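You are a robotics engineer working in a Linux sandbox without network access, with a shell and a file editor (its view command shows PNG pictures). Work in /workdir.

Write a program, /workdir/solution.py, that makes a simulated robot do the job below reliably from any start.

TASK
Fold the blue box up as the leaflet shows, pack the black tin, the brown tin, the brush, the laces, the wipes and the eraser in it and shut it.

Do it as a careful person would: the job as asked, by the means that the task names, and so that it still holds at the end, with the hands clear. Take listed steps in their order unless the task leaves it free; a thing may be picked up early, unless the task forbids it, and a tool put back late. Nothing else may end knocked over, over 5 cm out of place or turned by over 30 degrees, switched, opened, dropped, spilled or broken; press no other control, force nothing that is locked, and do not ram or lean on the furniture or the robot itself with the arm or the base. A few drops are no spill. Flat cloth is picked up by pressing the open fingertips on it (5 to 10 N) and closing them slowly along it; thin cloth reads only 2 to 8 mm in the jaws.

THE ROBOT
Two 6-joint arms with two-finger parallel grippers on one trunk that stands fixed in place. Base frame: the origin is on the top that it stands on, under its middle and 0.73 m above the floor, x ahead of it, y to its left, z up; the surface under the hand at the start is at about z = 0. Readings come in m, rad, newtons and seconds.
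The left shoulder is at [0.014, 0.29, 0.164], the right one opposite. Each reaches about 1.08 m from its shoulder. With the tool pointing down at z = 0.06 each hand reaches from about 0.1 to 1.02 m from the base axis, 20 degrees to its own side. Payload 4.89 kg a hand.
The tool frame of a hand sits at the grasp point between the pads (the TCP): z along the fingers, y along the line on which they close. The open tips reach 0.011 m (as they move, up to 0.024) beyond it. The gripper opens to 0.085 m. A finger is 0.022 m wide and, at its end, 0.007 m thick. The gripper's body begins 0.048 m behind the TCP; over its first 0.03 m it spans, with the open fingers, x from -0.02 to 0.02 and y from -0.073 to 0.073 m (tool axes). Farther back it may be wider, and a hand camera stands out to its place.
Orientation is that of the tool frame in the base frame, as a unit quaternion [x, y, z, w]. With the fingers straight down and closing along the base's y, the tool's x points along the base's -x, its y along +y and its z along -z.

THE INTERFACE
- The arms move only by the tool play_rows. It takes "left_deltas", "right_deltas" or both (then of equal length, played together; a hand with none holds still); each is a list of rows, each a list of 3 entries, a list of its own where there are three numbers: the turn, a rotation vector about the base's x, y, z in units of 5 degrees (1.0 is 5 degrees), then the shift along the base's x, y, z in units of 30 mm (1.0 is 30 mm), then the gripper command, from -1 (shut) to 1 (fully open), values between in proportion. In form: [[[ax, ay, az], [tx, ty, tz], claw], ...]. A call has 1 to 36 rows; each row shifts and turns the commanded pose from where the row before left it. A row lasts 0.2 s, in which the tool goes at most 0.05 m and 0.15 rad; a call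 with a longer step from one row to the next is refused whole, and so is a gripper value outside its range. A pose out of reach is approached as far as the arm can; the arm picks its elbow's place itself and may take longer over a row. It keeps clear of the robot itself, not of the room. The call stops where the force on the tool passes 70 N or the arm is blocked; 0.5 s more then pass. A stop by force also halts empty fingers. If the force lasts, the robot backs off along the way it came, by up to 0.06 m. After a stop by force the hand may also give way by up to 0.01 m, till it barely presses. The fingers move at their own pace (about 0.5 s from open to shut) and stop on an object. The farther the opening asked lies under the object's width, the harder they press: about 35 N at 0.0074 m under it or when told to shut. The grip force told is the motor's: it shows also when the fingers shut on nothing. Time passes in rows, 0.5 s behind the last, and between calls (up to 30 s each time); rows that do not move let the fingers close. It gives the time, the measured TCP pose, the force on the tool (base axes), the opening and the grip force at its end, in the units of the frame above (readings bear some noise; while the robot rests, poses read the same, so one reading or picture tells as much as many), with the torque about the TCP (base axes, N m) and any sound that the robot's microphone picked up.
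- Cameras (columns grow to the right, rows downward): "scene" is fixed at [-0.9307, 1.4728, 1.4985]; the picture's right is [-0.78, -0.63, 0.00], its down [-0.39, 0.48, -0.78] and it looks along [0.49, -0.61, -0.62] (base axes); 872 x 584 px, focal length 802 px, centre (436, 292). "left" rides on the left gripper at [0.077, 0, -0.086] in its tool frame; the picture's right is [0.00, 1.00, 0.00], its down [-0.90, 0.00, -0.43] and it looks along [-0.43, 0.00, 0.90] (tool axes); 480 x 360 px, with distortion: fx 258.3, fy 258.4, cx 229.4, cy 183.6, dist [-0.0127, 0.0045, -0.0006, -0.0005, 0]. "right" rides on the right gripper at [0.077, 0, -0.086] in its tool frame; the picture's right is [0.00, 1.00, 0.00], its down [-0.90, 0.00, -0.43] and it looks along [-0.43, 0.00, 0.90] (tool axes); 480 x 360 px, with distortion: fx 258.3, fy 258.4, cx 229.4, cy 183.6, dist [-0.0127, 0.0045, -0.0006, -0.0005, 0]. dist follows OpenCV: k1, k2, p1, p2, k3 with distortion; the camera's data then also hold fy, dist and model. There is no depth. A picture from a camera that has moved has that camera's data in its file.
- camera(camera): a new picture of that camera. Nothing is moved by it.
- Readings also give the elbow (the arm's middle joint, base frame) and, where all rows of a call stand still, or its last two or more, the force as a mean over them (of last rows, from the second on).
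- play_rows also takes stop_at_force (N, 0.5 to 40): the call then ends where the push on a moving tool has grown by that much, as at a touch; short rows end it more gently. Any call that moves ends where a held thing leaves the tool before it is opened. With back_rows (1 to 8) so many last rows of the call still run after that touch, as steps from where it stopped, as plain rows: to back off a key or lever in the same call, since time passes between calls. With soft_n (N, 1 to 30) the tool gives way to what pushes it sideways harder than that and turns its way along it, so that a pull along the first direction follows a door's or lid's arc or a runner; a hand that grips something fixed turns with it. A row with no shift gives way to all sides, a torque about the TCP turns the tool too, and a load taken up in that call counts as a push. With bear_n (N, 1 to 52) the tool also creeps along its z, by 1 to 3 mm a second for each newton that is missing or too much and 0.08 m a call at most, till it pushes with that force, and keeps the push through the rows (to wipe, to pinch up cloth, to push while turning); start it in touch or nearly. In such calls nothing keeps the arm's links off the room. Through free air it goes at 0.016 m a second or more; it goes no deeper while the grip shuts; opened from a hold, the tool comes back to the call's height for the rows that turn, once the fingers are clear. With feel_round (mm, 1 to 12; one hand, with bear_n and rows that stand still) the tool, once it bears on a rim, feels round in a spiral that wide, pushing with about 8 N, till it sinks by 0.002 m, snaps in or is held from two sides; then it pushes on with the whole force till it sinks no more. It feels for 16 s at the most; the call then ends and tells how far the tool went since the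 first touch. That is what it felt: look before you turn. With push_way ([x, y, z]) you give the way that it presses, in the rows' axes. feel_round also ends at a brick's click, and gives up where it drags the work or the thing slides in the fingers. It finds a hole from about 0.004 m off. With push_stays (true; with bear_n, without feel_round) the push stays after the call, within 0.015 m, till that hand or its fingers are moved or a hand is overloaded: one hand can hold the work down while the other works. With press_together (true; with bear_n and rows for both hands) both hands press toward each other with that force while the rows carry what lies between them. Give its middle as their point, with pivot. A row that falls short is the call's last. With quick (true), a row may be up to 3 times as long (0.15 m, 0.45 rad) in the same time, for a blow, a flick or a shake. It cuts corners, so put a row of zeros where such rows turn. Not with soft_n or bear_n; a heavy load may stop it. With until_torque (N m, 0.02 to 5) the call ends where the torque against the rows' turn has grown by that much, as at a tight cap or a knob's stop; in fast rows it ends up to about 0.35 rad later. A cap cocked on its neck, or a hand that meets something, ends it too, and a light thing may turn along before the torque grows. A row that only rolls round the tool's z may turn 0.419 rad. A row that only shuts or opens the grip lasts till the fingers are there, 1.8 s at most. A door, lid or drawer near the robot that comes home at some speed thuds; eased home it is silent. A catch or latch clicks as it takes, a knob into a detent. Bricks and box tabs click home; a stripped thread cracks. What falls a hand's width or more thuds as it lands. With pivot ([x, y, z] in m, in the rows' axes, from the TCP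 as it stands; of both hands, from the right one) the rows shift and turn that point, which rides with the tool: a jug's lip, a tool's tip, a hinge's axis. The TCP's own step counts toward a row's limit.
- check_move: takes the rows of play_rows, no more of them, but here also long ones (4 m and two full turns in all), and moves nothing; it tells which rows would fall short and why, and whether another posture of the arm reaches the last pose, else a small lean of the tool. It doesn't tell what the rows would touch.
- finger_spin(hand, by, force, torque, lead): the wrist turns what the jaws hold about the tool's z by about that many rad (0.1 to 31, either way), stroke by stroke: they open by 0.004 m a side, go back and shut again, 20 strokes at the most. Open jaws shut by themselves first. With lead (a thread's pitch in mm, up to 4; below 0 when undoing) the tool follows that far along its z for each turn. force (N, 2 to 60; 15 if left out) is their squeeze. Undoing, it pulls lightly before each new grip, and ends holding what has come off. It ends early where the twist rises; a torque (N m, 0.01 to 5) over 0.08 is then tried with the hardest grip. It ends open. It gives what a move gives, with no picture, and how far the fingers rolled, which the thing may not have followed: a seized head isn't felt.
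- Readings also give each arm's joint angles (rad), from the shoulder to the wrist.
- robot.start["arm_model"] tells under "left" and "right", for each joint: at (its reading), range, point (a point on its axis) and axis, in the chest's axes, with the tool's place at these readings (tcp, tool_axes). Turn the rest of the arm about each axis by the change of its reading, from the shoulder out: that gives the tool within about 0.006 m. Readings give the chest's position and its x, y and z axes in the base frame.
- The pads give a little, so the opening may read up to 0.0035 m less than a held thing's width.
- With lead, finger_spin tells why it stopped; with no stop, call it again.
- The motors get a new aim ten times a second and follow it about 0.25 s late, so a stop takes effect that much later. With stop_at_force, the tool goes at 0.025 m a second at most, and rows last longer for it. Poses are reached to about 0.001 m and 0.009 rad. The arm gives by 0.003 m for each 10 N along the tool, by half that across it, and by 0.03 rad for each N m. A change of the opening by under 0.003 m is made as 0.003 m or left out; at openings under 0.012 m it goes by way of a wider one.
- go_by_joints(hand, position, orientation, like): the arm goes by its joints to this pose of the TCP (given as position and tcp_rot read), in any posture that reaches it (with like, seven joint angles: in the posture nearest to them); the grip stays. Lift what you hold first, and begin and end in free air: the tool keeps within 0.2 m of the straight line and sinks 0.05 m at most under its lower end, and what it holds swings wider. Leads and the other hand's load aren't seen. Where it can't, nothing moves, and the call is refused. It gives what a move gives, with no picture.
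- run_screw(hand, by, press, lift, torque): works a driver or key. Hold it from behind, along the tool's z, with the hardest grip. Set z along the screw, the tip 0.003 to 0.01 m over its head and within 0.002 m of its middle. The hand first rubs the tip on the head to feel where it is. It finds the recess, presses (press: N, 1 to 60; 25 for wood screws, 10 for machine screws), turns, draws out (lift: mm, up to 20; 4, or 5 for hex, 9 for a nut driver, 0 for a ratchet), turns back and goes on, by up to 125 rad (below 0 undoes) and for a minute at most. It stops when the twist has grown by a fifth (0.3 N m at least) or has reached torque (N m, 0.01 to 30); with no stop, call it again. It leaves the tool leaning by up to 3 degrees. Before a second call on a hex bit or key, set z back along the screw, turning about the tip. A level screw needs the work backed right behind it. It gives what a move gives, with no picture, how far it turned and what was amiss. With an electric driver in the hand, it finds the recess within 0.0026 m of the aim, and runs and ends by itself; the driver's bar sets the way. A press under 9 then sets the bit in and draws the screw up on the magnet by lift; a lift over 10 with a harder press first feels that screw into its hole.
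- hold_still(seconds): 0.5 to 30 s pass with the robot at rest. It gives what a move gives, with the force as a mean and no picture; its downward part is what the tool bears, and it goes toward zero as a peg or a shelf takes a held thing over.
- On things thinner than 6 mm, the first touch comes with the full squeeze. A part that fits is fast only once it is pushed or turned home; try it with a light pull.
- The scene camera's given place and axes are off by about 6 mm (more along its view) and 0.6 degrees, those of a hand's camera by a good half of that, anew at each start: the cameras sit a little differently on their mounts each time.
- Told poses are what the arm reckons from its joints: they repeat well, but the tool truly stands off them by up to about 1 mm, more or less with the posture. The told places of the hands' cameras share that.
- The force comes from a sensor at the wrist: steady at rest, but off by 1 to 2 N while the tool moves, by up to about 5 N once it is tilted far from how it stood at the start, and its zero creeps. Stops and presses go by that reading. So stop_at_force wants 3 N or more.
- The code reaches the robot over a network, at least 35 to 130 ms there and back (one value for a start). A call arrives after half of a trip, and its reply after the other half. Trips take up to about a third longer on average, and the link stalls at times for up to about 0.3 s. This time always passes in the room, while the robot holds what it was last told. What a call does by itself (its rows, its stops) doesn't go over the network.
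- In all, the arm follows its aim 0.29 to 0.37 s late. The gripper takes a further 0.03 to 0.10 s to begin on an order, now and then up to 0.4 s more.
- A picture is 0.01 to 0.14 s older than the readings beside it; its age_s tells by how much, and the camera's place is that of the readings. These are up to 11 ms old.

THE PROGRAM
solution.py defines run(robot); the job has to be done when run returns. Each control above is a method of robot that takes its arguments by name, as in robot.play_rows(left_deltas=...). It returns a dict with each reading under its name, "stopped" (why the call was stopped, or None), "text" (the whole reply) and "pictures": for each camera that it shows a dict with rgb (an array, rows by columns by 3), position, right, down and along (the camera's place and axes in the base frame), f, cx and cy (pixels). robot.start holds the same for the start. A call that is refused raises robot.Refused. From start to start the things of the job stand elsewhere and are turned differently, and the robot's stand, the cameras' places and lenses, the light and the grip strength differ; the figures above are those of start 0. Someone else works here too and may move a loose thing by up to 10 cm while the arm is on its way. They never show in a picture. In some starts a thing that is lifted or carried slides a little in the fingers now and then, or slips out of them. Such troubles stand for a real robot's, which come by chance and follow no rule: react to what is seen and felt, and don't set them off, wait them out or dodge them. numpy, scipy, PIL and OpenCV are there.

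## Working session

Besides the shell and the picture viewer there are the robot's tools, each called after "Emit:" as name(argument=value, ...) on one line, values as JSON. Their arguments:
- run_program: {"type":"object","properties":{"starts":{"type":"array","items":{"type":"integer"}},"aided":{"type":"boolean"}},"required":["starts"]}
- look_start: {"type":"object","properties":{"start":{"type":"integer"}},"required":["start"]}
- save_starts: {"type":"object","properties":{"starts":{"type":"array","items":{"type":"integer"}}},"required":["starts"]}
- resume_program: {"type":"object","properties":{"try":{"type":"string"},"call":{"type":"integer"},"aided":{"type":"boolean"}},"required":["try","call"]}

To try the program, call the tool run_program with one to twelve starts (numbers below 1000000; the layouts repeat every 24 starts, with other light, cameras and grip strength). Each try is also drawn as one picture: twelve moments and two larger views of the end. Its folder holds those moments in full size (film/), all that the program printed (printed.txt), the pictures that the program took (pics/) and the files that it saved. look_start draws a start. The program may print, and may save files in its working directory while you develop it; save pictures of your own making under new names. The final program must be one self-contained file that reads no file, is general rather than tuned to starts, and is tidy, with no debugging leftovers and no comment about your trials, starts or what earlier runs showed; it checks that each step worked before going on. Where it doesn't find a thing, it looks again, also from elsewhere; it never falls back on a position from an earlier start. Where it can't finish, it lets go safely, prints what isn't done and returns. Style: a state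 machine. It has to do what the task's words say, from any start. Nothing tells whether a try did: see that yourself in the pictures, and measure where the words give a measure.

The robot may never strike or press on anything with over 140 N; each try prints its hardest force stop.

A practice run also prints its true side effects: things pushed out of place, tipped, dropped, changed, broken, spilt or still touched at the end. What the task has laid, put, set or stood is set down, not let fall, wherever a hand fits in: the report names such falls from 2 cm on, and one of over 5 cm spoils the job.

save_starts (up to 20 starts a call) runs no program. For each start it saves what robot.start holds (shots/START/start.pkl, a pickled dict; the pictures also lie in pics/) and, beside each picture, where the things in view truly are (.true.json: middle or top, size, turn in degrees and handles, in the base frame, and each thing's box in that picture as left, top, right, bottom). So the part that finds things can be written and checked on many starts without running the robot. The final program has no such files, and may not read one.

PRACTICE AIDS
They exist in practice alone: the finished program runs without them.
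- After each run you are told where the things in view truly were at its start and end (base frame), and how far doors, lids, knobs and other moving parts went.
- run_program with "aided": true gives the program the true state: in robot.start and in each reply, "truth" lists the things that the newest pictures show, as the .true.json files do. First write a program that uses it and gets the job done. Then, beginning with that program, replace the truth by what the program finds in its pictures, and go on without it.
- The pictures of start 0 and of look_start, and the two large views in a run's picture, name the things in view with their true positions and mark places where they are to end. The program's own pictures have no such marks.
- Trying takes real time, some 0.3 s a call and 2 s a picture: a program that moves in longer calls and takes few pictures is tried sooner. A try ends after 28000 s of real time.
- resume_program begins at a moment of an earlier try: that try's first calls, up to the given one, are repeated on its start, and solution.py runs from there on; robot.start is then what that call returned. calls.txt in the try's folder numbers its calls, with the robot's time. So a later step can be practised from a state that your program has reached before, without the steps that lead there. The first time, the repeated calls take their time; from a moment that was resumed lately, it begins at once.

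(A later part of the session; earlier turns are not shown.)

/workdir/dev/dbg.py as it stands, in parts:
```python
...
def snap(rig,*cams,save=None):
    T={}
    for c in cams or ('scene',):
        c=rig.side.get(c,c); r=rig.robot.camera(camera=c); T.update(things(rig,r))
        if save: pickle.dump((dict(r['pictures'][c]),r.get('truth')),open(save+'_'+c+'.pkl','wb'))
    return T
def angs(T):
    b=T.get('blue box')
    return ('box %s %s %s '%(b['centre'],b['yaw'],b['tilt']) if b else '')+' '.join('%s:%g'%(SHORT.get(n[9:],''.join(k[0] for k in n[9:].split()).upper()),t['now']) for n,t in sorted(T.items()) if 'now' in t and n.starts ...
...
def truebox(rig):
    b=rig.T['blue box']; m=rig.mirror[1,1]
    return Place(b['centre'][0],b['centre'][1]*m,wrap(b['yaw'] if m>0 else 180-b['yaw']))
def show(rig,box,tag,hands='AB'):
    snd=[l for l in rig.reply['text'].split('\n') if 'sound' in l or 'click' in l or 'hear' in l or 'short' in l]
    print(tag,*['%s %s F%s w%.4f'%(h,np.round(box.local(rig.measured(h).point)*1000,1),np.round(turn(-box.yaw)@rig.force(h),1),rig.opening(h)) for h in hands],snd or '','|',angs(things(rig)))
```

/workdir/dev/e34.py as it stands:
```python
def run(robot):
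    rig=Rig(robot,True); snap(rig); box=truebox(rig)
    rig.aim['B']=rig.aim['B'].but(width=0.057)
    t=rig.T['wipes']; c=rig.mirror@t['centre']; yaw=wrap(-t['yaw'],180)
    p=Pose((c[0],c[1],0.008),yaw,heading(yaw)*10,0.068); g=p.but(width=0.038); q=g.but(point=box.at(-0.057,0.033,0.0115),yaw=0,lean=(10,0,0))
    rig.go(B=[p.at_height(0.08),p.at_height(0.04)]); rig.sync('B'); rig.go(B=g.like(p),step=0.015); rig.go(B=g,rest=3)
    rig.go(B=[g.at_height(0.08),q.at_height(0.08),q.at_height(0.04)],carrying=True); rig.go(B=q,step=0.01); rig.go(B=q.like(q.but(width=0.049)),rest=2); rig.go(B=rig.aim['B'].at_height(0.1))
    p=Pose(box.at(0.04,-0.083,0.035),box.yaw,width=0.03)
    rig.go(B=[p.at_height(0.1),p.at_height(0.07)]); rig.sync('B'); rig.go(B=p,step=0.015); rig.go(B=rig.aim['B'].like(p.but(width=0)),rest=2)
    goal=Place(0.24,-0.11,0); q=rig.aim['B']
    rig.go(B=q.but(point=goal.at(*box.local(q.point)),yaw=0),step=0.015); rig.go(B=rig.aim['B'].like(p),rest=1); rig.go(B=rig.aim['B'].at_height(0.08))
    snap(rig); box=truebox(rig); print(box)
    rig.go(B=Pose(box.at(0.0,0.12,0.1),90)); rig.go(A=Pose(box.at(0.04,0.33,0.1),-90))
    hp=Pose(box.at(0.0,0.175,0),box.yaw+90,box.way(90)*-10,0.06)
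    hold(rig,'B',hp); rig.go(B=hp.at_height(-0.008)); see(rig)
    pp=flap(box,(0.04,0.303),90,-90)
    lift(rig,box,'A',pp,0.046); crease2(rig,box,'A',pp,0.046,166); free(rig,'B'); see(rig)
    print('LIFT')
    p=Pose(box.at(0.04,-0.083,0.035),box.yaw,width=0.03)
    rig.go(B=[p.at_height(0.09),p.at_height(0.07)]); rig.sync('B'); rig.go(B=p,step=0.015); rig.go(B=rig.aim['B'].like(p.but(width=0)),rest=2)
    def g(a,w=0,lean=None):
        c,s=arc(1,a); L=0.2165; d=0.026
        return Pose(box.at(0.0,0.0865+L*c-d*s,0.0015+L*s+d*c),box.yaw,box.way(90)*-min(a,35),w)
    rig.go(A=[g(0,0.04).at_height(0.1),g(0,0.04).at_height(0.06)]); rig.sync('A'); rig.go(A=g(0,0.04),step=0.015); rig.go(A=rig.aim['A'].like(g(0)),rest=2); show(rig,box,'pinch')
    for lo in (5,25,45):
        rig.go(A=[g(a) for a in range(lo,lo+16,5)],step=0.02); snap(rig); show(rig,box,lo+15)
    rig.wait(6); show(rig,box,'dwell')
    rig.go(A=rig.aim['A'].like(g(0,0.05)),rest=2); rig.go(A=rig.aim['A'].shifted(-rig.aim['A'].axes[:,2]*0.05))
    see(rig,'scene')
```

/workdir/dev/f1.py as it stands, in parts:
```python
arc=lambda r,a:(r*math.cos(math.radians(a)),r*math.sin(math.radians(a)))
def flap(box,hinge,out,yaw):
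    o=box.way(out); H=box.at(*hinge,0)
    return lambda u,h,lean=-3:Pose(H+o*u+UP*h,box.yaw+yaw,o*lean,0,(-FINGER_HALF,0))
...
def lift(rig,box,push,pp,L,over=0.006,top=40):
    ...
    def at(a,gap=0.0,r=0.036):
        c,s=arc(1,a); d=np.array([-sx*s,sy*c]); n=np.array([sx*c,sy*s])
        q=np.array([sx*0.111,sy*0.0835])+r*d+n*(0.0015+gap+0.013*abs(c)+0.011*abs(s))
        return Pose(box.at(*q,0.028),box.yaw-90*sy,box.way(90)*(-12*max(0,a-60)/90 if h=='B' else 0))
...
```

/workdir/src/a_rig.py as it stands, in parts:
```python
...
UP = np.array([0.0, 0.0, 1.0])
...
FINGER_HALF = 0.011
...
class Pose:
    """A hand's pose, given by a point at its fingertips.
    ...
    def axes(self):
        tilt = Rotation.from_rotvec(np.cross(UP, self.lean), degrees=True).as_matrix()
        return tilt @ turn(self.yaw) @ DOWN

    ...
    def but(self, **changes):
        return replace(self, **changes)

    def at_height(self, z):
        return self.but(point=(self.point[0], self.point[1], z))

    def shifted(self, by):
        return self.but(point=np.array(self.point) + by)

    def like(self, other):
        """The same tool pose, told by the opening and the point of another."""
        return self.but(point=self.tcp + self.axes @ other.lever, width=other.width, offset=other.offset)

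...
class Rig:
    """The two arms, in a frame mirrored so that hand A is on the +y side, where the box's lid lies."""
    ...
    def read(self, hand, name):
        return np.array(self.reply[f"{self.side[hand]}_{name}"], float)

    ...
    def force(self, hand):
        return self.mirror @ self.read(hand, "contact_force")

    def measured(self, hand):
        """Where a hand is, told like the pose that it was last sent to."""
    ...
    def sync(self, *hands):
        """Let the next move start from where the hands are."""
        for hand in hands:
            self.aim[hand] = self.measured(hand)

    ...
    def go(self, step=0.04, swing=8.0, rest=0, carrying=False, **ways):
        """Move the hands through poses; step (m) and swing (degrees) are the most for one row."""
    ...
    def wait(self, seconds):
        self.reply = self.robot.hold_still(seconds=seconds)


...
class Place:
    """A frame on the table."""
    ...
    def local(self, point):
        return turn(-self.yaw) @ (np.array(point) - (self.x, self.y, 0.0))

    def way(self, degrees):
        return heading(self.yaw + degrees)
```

```bash
cd /workdir; tail -4 runs/038_start1/calls.txt; cat > dev/e35.py <<'EOF'
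def run(robot):
    rig=Rig(robot,True); box=Place(0.239,-0.109,0); rig.T={}
    pp=flap(box,(0.04,0.303),90,-90); L=0.046
    rig.aim['A']=pp(L+0.006,-0.001)
    def S(tag): print(tag,np.round(box.local(rig.measured('A').point)*1000,1),rig.force('A'),rig.read('A','ft_torque'),rig.force('B'))
    def G(p,**k):
        try: rig.go(A=p,**k)
        except Trouble as e: print(e)
    G([pp(L-0.002,-0.0015),pp(L-0.006,-0.002)],step=0.004); S('same')
    for z in (0.0003,-0.0005,-0.001,-0.002):
        G([pp(L+0.006,0.004),pp(L+0.006,z)],rest=2); rig.sync('A') if z>0 else 0; S(z)
        for u in (0,-0.003,-0.006):
            G(pp(L+u,z),step=0.002); S((z,u))
EOF
cat src/a_rig.py dev/dbg.py dev/f1.py dev/e35.py > solution.py; python3 -m py_compile solution.py
```

```text
262 491.2 s camera
263 492.9 s play_rows
264 494.4 s play_rows
265 495.8 s play_rows
```

Emit:
resume_program(try="038_start1", call=264, aided=false)

```text
start 1: the program ran to its end; ended at 516 s after 17 calls; force stops 0; side effects: kit box lid is still touched; kit box flap is still touched; picture: runs/039_start1/film.png
truly, at the start (base frame, m): blue box middle [0.233, -0.122, 0.002], turned -172.0 degrees; black tin middle [0.279, 0.171, 0.011], turned -30.0 degrees; blue box inside top [0.233, -0.124, 0.003], turned -172.0 degrees; brown tin middle [0.19, 0.247, 0.011], turned 170.0 degrees; brush middle [0.269, 0.328, 0.012], turned 156.0 degrees; laces middle [0.019, 0.128, 0.009], turned 82.0 degrees; wipes middle [0.153, 0.163, 0.01], turned -164.0 degrees; eraser middle [0.381, 0.14, 0.009], turned -50.0 degrees; blue box left front ear middle [0.349, 0.007, 0.002], turned to -0.0 degrees (shut 90.0, open 0.0); blue box left side middle [0.365, -0.104, 0.002],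 turned to 0.0 degrees (shut 90.0, open 0.0); blue box left back ear middle [0.38, -0.216, 0.002], turned to 0.0 degrees (shut 90.0, open 0.0); blue box front wall middle [0.218, -0.01, 0.002], turned to -0.0 degrees (shut 90.0, open 0.0); blue box wall top middle [0.214, 0.02, 0.002], turned to -0.0 degrees (shut 90.0, open 0.0); blue box inner wall middle [0.21, 0.049, 0.002], turned to -0.0 degrees (shut 90.0, open 0.0); blue box back wall middle [0.248, -0.234, 0.002], turned to -0.0 degrees (shut 90.0, open 0.0)
truly, at the end (base frame, m): blue box middle [0.239, 0.109, 0.002], turned -180.0 degrees; black tin middle [0.249, 0.097, 0.014], turned -29.0 degrees; blue box inside top [0.239, 0.108, 0.003], turned -180.0 degrees; brown tin middle [0.19, 0.247, 0.011], turned 170.0 degrees; brush middle [0.269, 0.328, 0.012], turned 156.0 degrees; laces middle [0.019, 0.128, 0.009], turned 82.0 degrees; wipes middle [0.182, 0.078, 0.013], turned 179.0 degrees; eraser middle [0.253, 0.049, 0.012], turned -180.0 degrees; blue box lid middle [0.24, -0.112, 0.001], turned to 0.1 degrees (shut 90.0, open 0.0); blue box lid flap middle [0.24, -0.215, 0.002], turned to 1.3 degrees (shut 90.0, open 0.0); blue box back wall middle [0.24, -0.004, 0.001], turned to -0.1 degrees (shut 90.0, open 0.0); blue box left lid wing middle [0.341, -0.115, 0.022], turned to 92.0 degrees (shut 90.0, open 0.0); blue box right lid wing middle [0.138, -0.116, 0.022], turned to 89.4 degrees (shut 90.0, open 0.0); blue box left back ear middle [0.317, 0.025, 0.029], turned to 87.4 degrees (shut 90.0, open 0.0); blue box right back ear middle [0.162, 0.025, 0.029], turned to 88.1 degrees (shut 90.0, open 0.0); blue box left side middle [0.346, 0.11, 0.028], turned to 88.7 degrees (shut 90.0,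 open 0.0)
truly, parts that move: blue box left front ear turns from 90 (shut) to 0 (open) degrees: -0 at the start, -0 to -0 on the way, -0 at the end; blue box left side turns from 90 (shut) to 0 (open) degrees: 0 at the start, 0 to 88.8 on the way, 88.7 at the end; blue box left back ear turns from 90 (shut) to 0 (open) degrees: 0 at the start, 0 to 87.4 on the way, 87.4 at the end; blue box front wall turns from 90 (shut) to 0 (open) degrees: -0 at the start, -0 to 89.9 on the way, 89.6 at the end; blue box wall top turns from 90 (shut) to 0 (open) degrees: -0 at the start, -0 to 81 on the way, 78.6 at the end; blue box inner wall turns from 90 (shut) to 0 (open) degrees: -0 at the start, -0 to 100.5 on the way, 100.5 at the end; blue box back wall turns from 90 (shut) to 0 (open) degrees: -0 at the start, -0.1 to -0 on the way, -0.1 at the end; blue box right back ear turns from 90 (shut) to 0 (open) degrees: 88.2 at the start, 88.1 to 88.2 on the way, 88.1 at the end
same [ 40.  347.4  -0.1] [-1.5 16.7  9. ] [-0.23  0.03  0.04] [-3.5 -3.6 27.6]
0.0003 [ 40.1 354.9  -0.1] [-0.3  0.  -0.4] [-0.01 -0.03  0.01] [-3.4 -3.5 27.8]
(0.0003, 0) [ 39.9 349.    0.2] [-0.1 -0.1 -0.8] [-0.03 -0.03  0.01] [-3.5 -3.5 27.7]
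(0.0003, -0.003) [ 39.8 347.4   0.3] [ 0.6  5.7 -0.1] [-0.11  0.    0.02] [-3.4 -3.6 27.7]
(0.0003, -0.006) [ 39.9 347.3   0.3] [ 1.1 14.9  0.7] [-0.31  0.06  0.02] [-3.4 -3.7 27.7]
-0.0005 [ 39.9 354.5   0.2] [ 0.5 -0.1  0.1] [0.05 0.02 0.02] [-3.4 -3.7 28. ]
(-0.0005, 0) [ 39.9 348.5   0.1] [-0.2  0.  -0.1] [0.   0.   0.03] [-3.6 -3.5 27.6]
(-0.0005, -0.003) [ 39.8 347.1   0. ] [0.2 5.5 3.1] [-0.18  0.09  0.02] [-3.5 -3.6 27.6]
(-0.0005, -0.006) [ 39.9 347.   -0. ] [ 0.2 14.7  3.9] [-0.43  0.1   0.02] [-3.5 -3.7 27.6]
-0.001 [ 39.4 354.6  -0. ] [-0.3 -0.8  2.6] [-0.06  0.09  0.02] [-3.3 -3.8 27.7]
(-0.001, 0) [ 40.3 349.8   0. ] [-0.7  1.8  4.1] [-0.06  0.05  0.03] [-3.4 -3.4 27.6]
(-0.001, -0.003) [ 40.  347.3   0. ] [0.1 6.3 4. ] [-0.03  0.13  0.03] [-3.4 -3.5 27.6]
(-0.001, -0.006) [ 40.1 347.3  -0. ] [ 0.1 16.3  4.7] [-0.23  0.04  0.03] [-3.3 -3.6 27.6]
-0.002 [ 39.3 354.5  -0. ] [-1.2 -0.3  5.4] [-0.01  0.07  0.02] [-3.3 -3.7 27.5]
(-0.002, 0) [ 40.2 349.7   0.2] [0.1 4.  6.1] [-0.02  0.06  0.03] [-3.5 -3.3 27.5]
(-0.002, -0.003) [ 40.1 347.5  -0.1] [-0.7  7.5  7.3] [-0.14  0.01  0.03] [-3.3 -3.3 27.6]
(-0.002, -0.006) [ 40.1 347.4  -0.1] [-1.2 15.9  7.8] [-0.29  0.01  0.03] [-3.5 -3.4 27.5]
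```

```bash
cd /workdir; cat >> dev/f1.py <<'EOF'
def lift2(rig,box,push,pp,L,over=0.006,top=40):
    P=lambda p,**k:rig.go(**{push:p},**k)
    P([pp(L+0.006,0.1),pp(L+0.006,0.008)]); rig.sync(push)
    P(pp(L+0.006,-0.002),step=0.005,rest=1); z=rig.measured(push).point[2]; show(rig,box,'down')
    P([pp(L+0.006,z+0.0002),pp(L-over,z+0.0002)],step=0.003); show(rig,box,'press')
    r=L-over
    P([pp(arc(r,a)[0],arc(r,a)[1]+z-0.001) for a in range(5,top+1,5)],step=0.01); show(rig,box,'lift')
    rig.wait(2)
    P([pp(L+0.006,arc(L,top)[1]),pp(L+0.006,0.005)],step=0.01); show(rig,box,'rest',push)
EOF
python3 - <<'EOF'
s=open('/workdir/dev/e34.py').read()
i=s.index("    pp=flap(box,(0.04,0.303)")
open('/workdir/dev/e36.py','w').write("def run(robot):\n    rig=Rig(robot,True); snap(rig); box=truebox(rig)\n    rig.aim['A']=rig.aim['A'].but(point=rig.aim['A'].point-0.001*UP); rig.aim['B']=rig.aim['B'].shifted((0,0,-0.01))\n"+s[i:].replace('lift(rig','lift2(rig'))
EOF
cat src/a_rig.py dev/dbg.py dev/f1.py dev/e36.py > solution.py; python3 -m py_compile solution.py
```

```text
(no output)
```

Emit:
resume_program(try="038_start1", call=264, aided=true)

```text
start 1: the program ran to its end; ended at 551 s after 29 calls; force stops 0; side effects: kit box front is still touched; kit box inner is still touched; picture: runs/040_start1/film.png
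truly, at the start (base frame, m): blue box middle [0.233, -0.122, 0.002], turned -172.0 degrees; black tin middle [0.279, 0.171, 0.011], turned -30.0 degrees; blue box inside top [0.233, -0.124, 0.003], turned -172.0 degrees; brown tin middle [0.19, 0.247, 0.011], turned 170.0 degrees; brush middle [0.269, 0.328, 0.012], turned 156.0 degrees; laces middle [0.019, 0.128, 0.009], turned 82.0 degrees; wipes middle [0.153, 0.163, 0.01], turned -164.0 degrees; eraser middle [0.381, 0.14, 0.009], turned -50.0 degrees; blue box left front ear middle [0.349, 0.007, 0.002], turned to -0.0 degrees (shut 90.0, open 0.0); blue box left side middle [0.365, -0.104, 0.002], turned to 0.0 degrees (shut 90.0, open 0.0); blue box left back ear middle [0.38, -0.216, 0.002], turned to 0.0 degrees (shut 90.0, open 0.0); blue box front wall middle [0.218, -0.01, 0.002], turned to -0.0 degrees (shut 90.0, open 0.0); blue box wall top middle [0.214, 0.02, 0.002], turned to -0.0 degrees (shut 90.0, open 0.0); blue box inner wall middle [0.21, 0.049, 0.002], turned to -0.0 degrees (shut 90.0, open 0.0); blue box back wall middle [0.248, -0.234, 0.002], turned to -0.0 degrees (shut 90.0, open 0.0)
truly, at the end (base frame, m): blue box middle [0.238, 0.108, 0.002], turned -180.0 degrees; black tin middle [0.247, 0.097, 0.014], turned -29.0 degrees; brown tin middle [0.19, 0.247, 0.011], turned 170.0 degrees; brush middle [0.269, 0.328, 0.012], turned 156.0 degrees; laces middle [0.019, 0.128, 0.009], turned 82.0 degrees; wipes middle [0.181, 0.076, 0.013], turned 179.0 degrees; eraser middle [0.252, 0.048, 0.012], turned 180.0 degrees; blue box wall top middle [0.238, 0.192, 0.055], turned to 77.5 degrees (shut 90.0, open 0.0); blue box front wall middle [0.238, 0.195, 0.028], turned to 89.7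 degrees (shut 90.0, open 0.0); blue box left side middle [0.345, 0.108, 0.028], turned to 88.7 degrees (shut 90.0, open 0.0); blue box right side middle [0.131, 0.108, 0.028], turned to 88.7 degrees (shut 90.0, open 0.0); blue box left back ear middle [0.316, 0.024, 0.029], turned to 87.3 degrees (shut 90.0, open 0.0); blue box right back ear middle [0.16, 0.024, 0.029], turned to 88.1 degrees (shut 90.0, open 0.0); blue box back wall middle [0.238, -0.005, 0.004], turned to 6.2 degrees (shut 90.0, open 0.0); blue box lid flap middle [0.238, -0.182, 0.082], turned to 79.3 degrees (shut 90.0, open 0.0); blue box lid middle [0.238, -0.108, 0.034], turned to 12.8 degrees (shut 90.0, open 0.0)
truly, parts that move: blue box left front ear turns from 90 (shut) to 0 (open) degrees: -0 at the start, -0 to -0 on the way, -0 at the end; blue box left side turns from 90 (shut) to 0 (open) degrees: 0 at the start, 0 to 88.8 on the way, 88.7 at the end; blue box left back ear turns from 90 (shut) to 0 (open) degrees: 0 at the start, 0 to 87.4 on the way, 87.3 at the end; blue box front wall turns from 90 (shut) to 0 (open) degrees: -0 at the start, -0 to 90 on the way, 89.7 at the end; blue box wall top turns from 90 (shut) to 0 (open) degrees: -0 at the start, -0 to 78.6 on the way, 77.5 at the end; blue box inner wall turns from 90 (shut) to 0 (open) degrees: -0 at the start, -0 to -0 on the way, -0 at the end; blue box back wall turns from 90 (shut) to 0 (open) degrees: -0 at the start, -0.1 to 6.2 on the way, 6.2 at the end; blue box lid turns from 90 (shut) to 0 (open) degrees: 0.1 at the start, 0 to 39.4 on the way, 12.8 at the end
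down A [ 39.8 354.   -0.1] F[-2.2  0.8  7.5] w0.0000 B [  1.2 175.    3.6] F[-3.6 -3.7 27.6] w0.0640  | box [0.239, 0.109, 0.002] -180.0 0 LBE:87.4 LW:92 LS:88.8 RBE:88.1 RW:89.4
press A [ 40.4 346.8  -0.1] F[-0.3 16.8  1.6] w0.0000 B [  1.3 174.5   3.6] F[-3.4 -4.4 27.5] w0.0640  | box [0.239, 0.11, 0.002] -180.0 0 LBE:87.4 LW:92 LS:88.8 RBE:88.1 RW:89.4
lift A [ 41.4 337.9  26.1] F[ 0.2 20.3  7.3] w0.0000 B [  0.9 174.5   3.3] F[-2.9 -6.1 27.5] w0.0640  | box [0.238, 0.11, 0.002] -180.0 0 LBE:87.4 LW:92 LS:88.8 FLAP:35.7 RBE:88.1 RW:89.4
rest A [ 40.4 353.7   5. ] F[ 0.3 -0.4 -1.2] w0.0000  | box [0.238, 0.11, 0.002] -180.0 0 LBE:87.4 LW:92 LS:88.8 FLAP:15.2 RBE:88.1 RW:89.4
top A [ 40.4 269.   11.8] F[0.5 2.5 1.7] w0.0000 B [  0.9 174.5   3.3] F[-3.1 -6.  27.5] w0.0640  | box [0.238, 0.11, 0.002] -180.0 0 LBE:87.4 LW:92 LS:88.8 FLAP:164.4 RBE:88.1 RW:89.4
done  | box [0.238, 0.11, 0.002] -180.0 0 LBE:87.4 LW:92 LS:88.7 FLAP:98.1 RBE:88.1 RW:89.4
    box [0.238, 0.11, 0.002] -180.0 0 LBE:87.4 LW:92 FLAP:98.1 RBE:88.1 RW:89.4 RS:88.7
LIFT
pinch A [  0.3 303.3  26.4] F[-0.2  1.1  0.2] w0.0030 B [ 39.7 -82.7  35.2] F[-0.2 -0.3  0.2] w0.0096  | box [0.238, 0.108, 0.002] -180.0 0 FW:89.7 LW:92 LS:88.7 FLAP:90 RW:89.4 RS:88.7 WT:77.9
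20 A [  0.3 281.1 100.1] F[ 0.2  1.8 -2.1] w0.0030 B [ 39.7 -82.7  35.2] F[-0.1  0.4 -0.3] w0.0096  | box [0.238, 0.108, 0.002] 180.0 0 FW:89.9 LW:92 LS:88.7 LID:10 FLAP:87.2 RW:89.4 RS:88.7 WT:77.8
40 A [  0.  236.3 160.6] F[-0.1  3.9 -1. ] w0.0030 B [ 39.7 -83.1  35.2] F[ 0.2 -1.2 -0.4] w0.0096  | box [0.238, 0.109, 0.002] 180.0 0 FW:89.9 LBE:87.3 LW:92 LS:88.7 LID:13.5 FLAP:81.8 RW:89.4 RS:88.7 WT:77.6
60 A [ -0.1 172.7 202.6] F[-1.2  3.3  1.3] w0.0030 B [ 39.6 -83.2  35.2] F[-0.2 -1.8  0.7] w0.0096  | box [0.238, 0.109, 0.002] 180.0 0 FW:90 LBE:87.3 LW:92 LS:88.7 LID:38.7 FLAP:55.5 RW:89.4 RS:88.7 WT:77.6
dwell A [  0.  172.5 202.5] F[-1.5  3.   0.8] w0.0030 B [ 39.7 -83.   35.2] F[-0.4 -1.5  0.2] w0.0096  | box [0.238, 0.109, 0.002] 180.0 0 FW:90 LBE:87.3 LW:92 LS:88.7 LID:39.4 FLAP:55.2 RW:89.4 RS:88.7 WT:77.5
    box [0.238, 0.108, 0.002] -180.0 0 BW:6.2 FW:89.7 LBE:87.3 LS:88.7 LID:12.8 FLAP:79.3 RBE:88.1 RS:88.7 WT:77.5
```

```bash
cd /workdir; tail -16 runs/040_start1/calls.txt | tr '\n' ';'; cat > dev/e37.py <<'EOF'
def run(robot):
    rig=Rig(robot,True); snap(rig); box=truebox(rig)
    def S(tag): snap(rig,'scene','B'); show(rig,box,tag)
    def g(a,w=0):
        c,s=arc(1,a); L=0.2175; d=0.025; l=min(a,40); cl,sl=arc(1,l)
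        return Pose(box.at(-0.02,0.0865+L*c-d*sl,0.0015+L*s+d*cl),box.yaw,box.way(90)*-l,w)
    rig.aim['A']=rig.aim['A'].but(width=0); rig.aim['B']=rig.aim['B'].but(width=0)
    g0=g; dx=box.local(rig.aim['A'].point)[0]+0.02
    g=lambda a,w=0:g0(a,w).shifted(box.way(0)*dx)
    for lo in (5,30,55):
        rig.go(A=[g(a) for a in range(lo,lo+21,5)],step=0.02); S(lo+20)
    rig.wait(3)
    rig.go(A=[g(a) for a in range(70,44,-5)],step=0.02)
    rig.go(A=rig.aim['A'].like(g(0,0.05)),rest=2); rig.go(A=rig.aim['A'].shifted(-rig.aim['A'].axes[:,2]*0.04)); S('rel')
    def f(y,z,l=0): return Pose(box.at(-0.03,y,z),box.yaw-90,box.way(90)*l,0,(-FINGER_HALF,0))
    rig.go(A=[f(0.24,0.24),f(0.29,0.2),f(0.29,0.11)])
    for lo in (35,55,75):
        rig.go(A=[f(0.0865+arc(0.2165,a)[0]+0.002,arc(0.2165,a)[1]-0.014) for a in range(lo,lo+16,5)],step=0.02); S(lo+15)
    h=lambda a,s=0.148:f(0.0865-arc(s,a)[1]+0.002*arc(1,a)[0],0.0545+arc(s,a)[0]+0.002*arc(1,a)[1])
    rig.go(A=[h(a) for a in range(5,21,5)],step=0.02); S('lid20')
EOF
cat src/a_rig.py dev/dbg.py dev/f1.py dev/e37.py > solution.py; python3 -m py_compile solution.py
```

```text
278 527.3 s play_rows;279 528.6 s play_rows;280 530.1 s play_rows;281 533.5 s play_rows;282 534.8 s play_rows;283 536.3 s play_rows;284 538.0 s play_rows;285 538.0 s camera;286 539.5 s play_rows;287 539.6 s camera;288 541.1 s play_rows;289 541.2 s camera;290 547.8 s hold_still;291 549.5 s play_rows;292 550.6 s play_rows;293 550.7 s camera;
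```

Emit:
resume_program(try="040_start1", call=283, aided=true)

```text
start 1: the program ran to its end; ended at 562 s after 29 calls; force stops 0; side effects: kit box front is still touched; kit box inner is still touched; picture: runs/041_start1/film.png
truly, at the start (base frame, m): blue box middle [0.233, -0.122, 0.002], turned -172.0 degrees; black tin middle [0.279, 0.171, 0.011], turned -30.0 degrees; blue box inside top [0.233, -0.124, 0.003], turned -172.0 degrees; brown tin middle [0.19, 0.247, 0.011], turned 170.0 degrees; brush middle [0.269, 0.328, 0.012], turned 156.0 degrees; laces middle [0.019, 0.128, 0.009], turned 82.0 degrees; wipes middle [0.153, 0.163, 0.01], turned -164.0 degrees; eraser middle [0.381, 0.14, 0.009], turned -50.0 degrees; blue box left front ear middle [0.349, 0.007, 0.002], turned to -0.0 degrees (shut 90.0, open 0.0); blue box left side middle [0.365, -0.104, 0.002], turned to 0.0 degrees (shut 90.0, open 0.0); blue box left back ear middle [0.38, -0.216, 0.002], turned to 0.0 degrees (shut 90.0, open 0.0); blue box front wall middle [0.218, -0.01, 0.002], turned to -0.0 degrees (shut 90.0, open 0.0); blue box wall top middle [0.214, 0.02, 0.002], turned to -0.0 degrees (shut 90.0, open 0.0); blue box inner wall middle [0.21, 0.049, 0.002], turned to -0.0 degrees (shut 90.0, open 0.0); blue box back wall middle [0.248, -0.234, 0.002], turned to -0.0 degrees (shut 90.0, open 0.0)
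truly, at the end (base frame, m): blue box middle [0.238, 0.108, 0.002], turned -180.0 degrees; black tin middle [0.247, 0.097, 0.014], turned -29.0 degrees; blue box inside top [0.238, 0.107, 0.003], turned -180.0 degrees; brown tin middle [0.19, 0.247, 0.011], turned 170.0 degrees; brush middle [0.269, 0.328, 0.012], turned 156.0 degrees; laces middle [0.019, 0.128, 0.009], turned 82.0 degrees; wipes middle [0.181, 0.077, 0.013], turned 179.0 degrees; eraser middle [0.252, 0.048, 0.012], turned 180.0 degrees; blue box wall top middle [0.238, 0.192, 0.055], turned to 76.9 degrees (shut 90.0, open 0.0); blue box left front ear middle [0.316, 0.192, 0.029], turned to 89.6 degrees (shut 90.0, open 0.0); blue box inner wall middle [0.238, 0.188, 0.03], turned to 103.4 degrees (shut 90.0, open 0.0); blue box front wall middle [0.238, 0.195, 0.028], turned to 89.7 degrees (shut 90.0, open 0.0); blue box left side middle [0.345, 0.108, 0.028], turned to 88.7 degrees (shut 90.0, open 0.0); blue box right front ear middle [0.16, 0.192, 0.029], turned to 89.6 degrees (shut 90.0, open 0.0); blue box right side middle [0.131, 0.108, 0.028], turned to 88.7 degrees (shut 90.0, open 0.0); blue box left back ear middle [0.316, 0.024, 0.029], turned to 87.7 degrees (shut 90.0, open 0.0)
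truly, parts that move: blue box left front ear turns from 90 (shut) to 0 (open) degrees: -0 at the start, -0 to 89.6 on the way, 89.6 at the end; blue box left side turns from 90 (shut) to 0 (open) degrees: 0 at the start, 0 to 88.8 on the way, 88.7 at the end; blue box left back ear turns from 90 (shut) to 0 (open) degrees: 0 at the start, 0 to 87.7 on the way, 87.7 at the end; blue box front wall turns from 90 (shut) to 0 (open) degrees: -0 at the start, -0 to 90.4 on the way, 89.7 at the end; blue box wall top turns from 90 (shut) to 0 (open) degrees: -0 at the start, -0 to 78.6 on the way, 76.9 at the end; blue box inner wall turns from 90 (shut) to 0 (open) degrees: -0 at the start, -0 to 103.4 on the way, 103.4 at the end; blue box back wall turns from 90 (shut) to 0 (open) degrees: -0 at the start, -0.1 to 25.6 on the way, 25.6 at the end; blue box lid turns from 90 (shut) to 0 (open) degrees: 0.1 at the start, -1.2 to 12.8 on the way, -0.5 at the end
25 A [  1.3 272.7 116.1] F[-0.5  1.8 -2.1] w0.0030 B [ 41.  -83.9  35.4] F[0.6 0.7 0.5] w0.0096  | box [0.238, 0.108, 0.004] 180.0 1 FW:90.4 LBE:87.3 LW:92 LS:88.7 LID:11.3 FLAP:88.2 RW:89.4 RS:88.7 WT:77.9
50 A [  0.8 209.8 187.1] F[-0.3  2.7 -2.2] w0.0033 B [ 40.8 -84.1  35.3] F[-0.5 -0.2  0.9] w0.0096  | box [0.238, 0.108, 0.003] 180.0 1 FW:90.3 IW:102.9 LW:92 LS:88.7 LID:12.8 FLAP:77 RW:89.4 WT:77.4
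75 A [  1.5 126.4 231. ] F[-0.8  2.  -2.8] w0.0033 B [ 40.8 -83.9  35.4] F[-0.2  0.1  0.8] w0.0096  | box [0.238, 0.108, 0.003] 180.0 1 FW:90.2 IW:102.9 LW:92 LS:88.7 LID:10.9 FLAP:52.6 RW:89.4 WT:77.4
rel A [  0.8 196.5 206.5] F[-0.8  1.1 -1. ] w0.0503 B [ 40.9 -83.8  35.4] F[-0.6  1.3  0.2] w0.0096  | box [0.238, 0.108, 0.002] -180.0 0 FW:89.7 IW:103.2 LBE:87.7 LS:88.7 LID:-1.2 FLAP:83.7 RS:88.7 WT:77.1
50 A [-30.8 227.2 151.5] F[-0.2  0.  -0.2] w0.0000 B [ 40.8 -83.9  35.3] F[-1.6  1.2  1.4] w0.0096  | box [0.238, 0.108, 0.002] -180.0 0 FW:89.7 IW:103.3 LW:92 LS:88.7 FLAP:97.5 RW:89.4 WT:77
70 A [-30.3 161.8 189.3] F[-0.5  0.5  0.1] w0.0000 B [ 40.9 -83.9  35.3] F[-0.3  1.7  0.8] w0.0096  | box [0.238, 0.108, 0.002] 180.0 0 FW:89.7 IW:103.3 LS:88.7 FLAP:96.8 RW:89.4 RS:88.7 WT:77
90 A [-30.4  88.  202.2] F[-0.4 -0.3 -0.7] w0.0000 B [ 40.9 -83.9  35.3] F[-0.9  1.6  1.4] w0.0096  | box [0.238, 0.108, 0.002] -180.0 0 FW:89.7 IW:103.3 LBE:87.7 LS:88.7 RW:89.4 RS:88.7 WT:77
lid20 A [-30.5  37.4 194.5] F[ 0.3 -0.1 -0.6] w0.0000 B [ 40.9 -83.9  35.3] F[0.2 1.5 0.9] w0.0096  | box [0.238, 0.108, 0.002] -180.0 0 BW:25.6 FW:89.7 IW:103.4 LBE:87.7 LS:88.7 RBE:88.1 RS:88.7 WT:77
```

```bash
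cd /workdir; tail -30 runs/041_start1/calls.txt | tr '\n' ';' | sed 's/ s / /g;s/play_rows/p/g;s/camera/c/g'; cat > dev/e38.py <<'EOF'
def run(robot):
    rig=Rig(robot,True); snap(rig); box=truebox(rig)
    def S(tag): rig.T={}; snap(rig,'scene','B'); show(rig,box,tag); print('     ',angs(rig.T))
    rig.aim['B']=rig.aim['B'].but(width=0)
    def f(y,z,l=0,x=-0.03): return Pose(box.at(x,y,z),box.yaw-90,box.way(90)*l,0,(-FINGER_HALF,0))
    rig.go(A=[f(0.24,0.22),f(0.315,0.16),f(0.315,0.045)])
    for lo,hi in ((15,41),(45,71),(75,91)):
        rig.go(A=[f(0.0865+arc(0.2165,a)[0]+0.002,arc(0.2165,a)[1]-0.014) for a in range(lo,hi,5)],step=0.02)
    S(90)
    h=lambda a,s=0.148:f(0.0865-arc(s,a)[1]+0.002*arc(1,a)[0],0.0545+arc(s,a)[0]+0.002*arc(1,a)[1],min(15,a))
    rig.go(A=[h(a) for a in range(5,31,5)],step=0.02); S('lid30')
    rig.go(B=rig.aim['B'].like(rig.aim['B'].but(width=0.03)),rest=2); rig.go(B=[rig.aim['B'].at_height(0.07),Pose(box.at(0.09,-0.12,0.075),90,(15,-10,0))])
    rig.go(A=[h(a) for a in range(35,71,5)],step=0.02); S('lid70')
EOF
cat src/a_rig.py dev/dbg.py dev/f1.py dev/e38.py > solution.py; python3 -m py_compile solution.py
```

```text
283 536.3 p;284 536.4 c;285 538.1 p;286 538.1 c;287 538.2 c;288 539.9 p;289 540.0 c;290 540.1 c;291 541.8 p;292 541.9 c;293 542.0 c;294 545.6 hold_still;295 547.5 p;296 549.1 p;297 550.0 p;298 550.1 c;299 550.2 c;300 555.3 p;301 557.0 p;302 557.1 c;303 557.2 c;304 558.7 p;305 558.8 c;306 558.9 c;307 560.3 p;308 560.4 c;309 560.5 c;310 562.0 p;311 562.1 c;312 562.2 c;
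```

Emit:
resume_program(try="041_start1", call=299, aided=true)

```text
start 1: the program ran to its end; ended at 571 s after 15 calls; force stops 0; side effects: kit box lid is still touched; picture: runs/042_start1/film.png
truly, at the start (base frame, m): blue box middle [0.233, -0.122, 0.002], turned -172.0 degrees; black tin middle [0.279, 0.171, 0.011], turned -30.0 degrees; blue box inside top [0.233, -0.124, 0.003], turned -172.0 degrees; brown tin middle [0.19, 0.247, 0.011], turned 170.0 degrees; brush middle [0.269, 0.328, 0.012], turned 156.0 degrees; laces middle [0.019, 0.128, 0.009], turned 82.0 degrees; wipes middle [0.153, 0.163, 0.01], turned -164.0 degrees; eraser middle [0.381, 0.14, 0.009], turned -50.0 degrees; blue box left front ear middle [0.349, 0.007, 0.002], turned to -0.0 degrees (shut 90.0, open 0.0); blue box left side middle [0.365, -0.104, 0.002], turned to 0.0 degrees (shut 90.0, open 0.0); blue box left back ear middle [0.38, -0.216, 0.002], turned to 0.0 degrees (shut 90.0, open 0.0); blue box front wall middle [0.218, -0.01, 0.002], turned to -0.0 degrees (shut 90.0, open 0.0); blue box wall top middle [0.214, 0.02, 0.002], turned to -0.0 degrees (shut 90.0, open 0.0); blue box inner wall middle [0.21, 0.049, 0.002], turned to -0.0 degrees (shut 90.0, open 0.0); blue box back wall middle [0.248, -0.234, 0.002], turned to -0.0 degrees (shut 90.0, open 0.0)
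truly, at the end (base frame, m): blue box middle [0.237, 0.114, 0.002], turned 179.0 degrees; black tin middle [0.246, 0.102, 0.014], turned -30.0 degrees; blue box inside top [0.237, 0.112, 0.003], turned 179.0 degrees; brown tin middle [0.19, 0.247, 0.011], turned 170.0 degrees; brush middle [0.269, 0.328, 0.012], turned 156.0 degrees; laces middle [0.019, 0.128, 0.009], turned 82.0 degrees; blue box lid middle [0.237, 0.104, 0.085], turned to 67.8 degrees (shut 90.0, open 0.0); blue box lid flap middle [0.239, 0.19, 0.095], turned to 83.7 degrees (shut 90.0, open 0.0); blue box wall top middle [0.239, 0.197, 0.055], turned to 75.7 degrees (shut 90.0, open 0.0); blue box right lid wing middle [0.135, 0.117, 0.067], turned to 89.4 degrees (shut 90.0, open 0.0); blue box inner wall middle [0.239, 0.194, 0.03], turned to 103.2 degrees (shut 90.0, open 0.0); blue box front wall middle [0.24, 0.201, 0.028], turned to 89.7 degrees (shut 90.0, open 0.0); blue box left lid wing middle [0.339, 0.112, 0.067], turned to 91.9 degrees (shut 90.0, open 0.0); blue box right side middle [0.13, 0.117, 0.028], turned to 88.7 degrees (shut 90.0, open 0.0); blue box left side middle [0.344, 0.111, 0.028], turned to 88.7 degrees (shut 90.0, open 0.0); blue box left back ear middle [0.313, 0.029, 0.029], turned to 90.0 degrees (shut 90.0, open 0.0)
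truly, parts that move: blue box left front ear turns from 90 (shut) to 0 (open) degrees: -0 at the start, -0 to -0 on the way, -0 at the end; blue box left side turns from 90 (shut) to 0 (open) degrees: 0 at the start, 0 to 88.7 on the way, 88.7 at the end; blue box left back ear turns from 90 (shut) to 0 (open) degrees: 0 at the start, 0 to 90 on the way, 90 at the end; blue box front wall turns from 90 (shut) to 0 (open) degrees: -0 at the start, -0 to 90.4 on the way, 89.7 at the end; blue box wall top turns from 90 (shut) to 0 (open) degrees: -0 at the start, -0 to 77.9 on the way, 75.7 at the end; blue box inner wall turns from 90 (shut) to 0 (open) degrees: -0 at the start, -0 to 103.3 on the way, 103.2 at the end; blue box back wall turns from 90 (shut) to 0 (open) degrees: -0 at the start, -0 to 90.5 on the way, 90.5 at the end; blue box lid flap turns from 90 (shut) to 0 (open) degrees: 90 at the start, 52.6 to 90 on the way, 83.7 at the end
90 A [-29.9  88.5 202.4] F[ 1.4  0.4 -0.8] w0.0000 B [ 40.8 -84.   35.3] F[0.  0.4 0.6] w0.0096  | box [0.238, 0.108, 0.002] 180.0 0 FW:89.8 IW:103.3 LW:91.9 LS:88.7 LID:8.9 FLAP:83.7 RW:89.4 WT:77
      box [0.238, 0.108, 0.002] 180.0 0 FW:89.8 IW:103.3 LW:91.9 LS:88.7 LID:8.9 FLAP:83.7 RW:89.4 WT:77
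lid30 A [-29.2  14.4 184.7] F[-0.2  1.   0.5] w0.0000 B [ 40.9 -84.1  35.3] F[-0.4 -0.4  0.9] w0.0096  | box [0.238, 0.109, 0.002] 180.0 0 FW:89.8 IW:103.3 LW:91.9 LS:88.7 LID:28.8 FLAP:83.7 RW:89.4 WT:77
      box [0.238, 0.109, 0.002] 180.0 0 FW:89.8 IW:103.3 LW:91.9 LS:88.7 LID:28.8 FLAP:83.7 RW:89.4 RS:88.7 WT:77
lid70 A [-29.9 -51.5 107.9] F[0.9 0.5 0.8] w0.0000 B [  91.3 -120.1   75. ] F[0.2 1.2 1. ] w0.0000  | box [0.237, 0.114, 0.002] 179.0 0 FW:89.7 IW:103.2 LW:91.9 LS:88.7 LID:67.9 FLAP:83.7 RS:88.7 WT:75.7
      box [0.237, 0.114, 0.002] 179.0 0 BW:90.5 FW:89.7 IW:103.2 LBE:90 LW:91.9 LS:88.7 LID:67.9 FLAP:83.7 RS:88.7 WT:75.7
```

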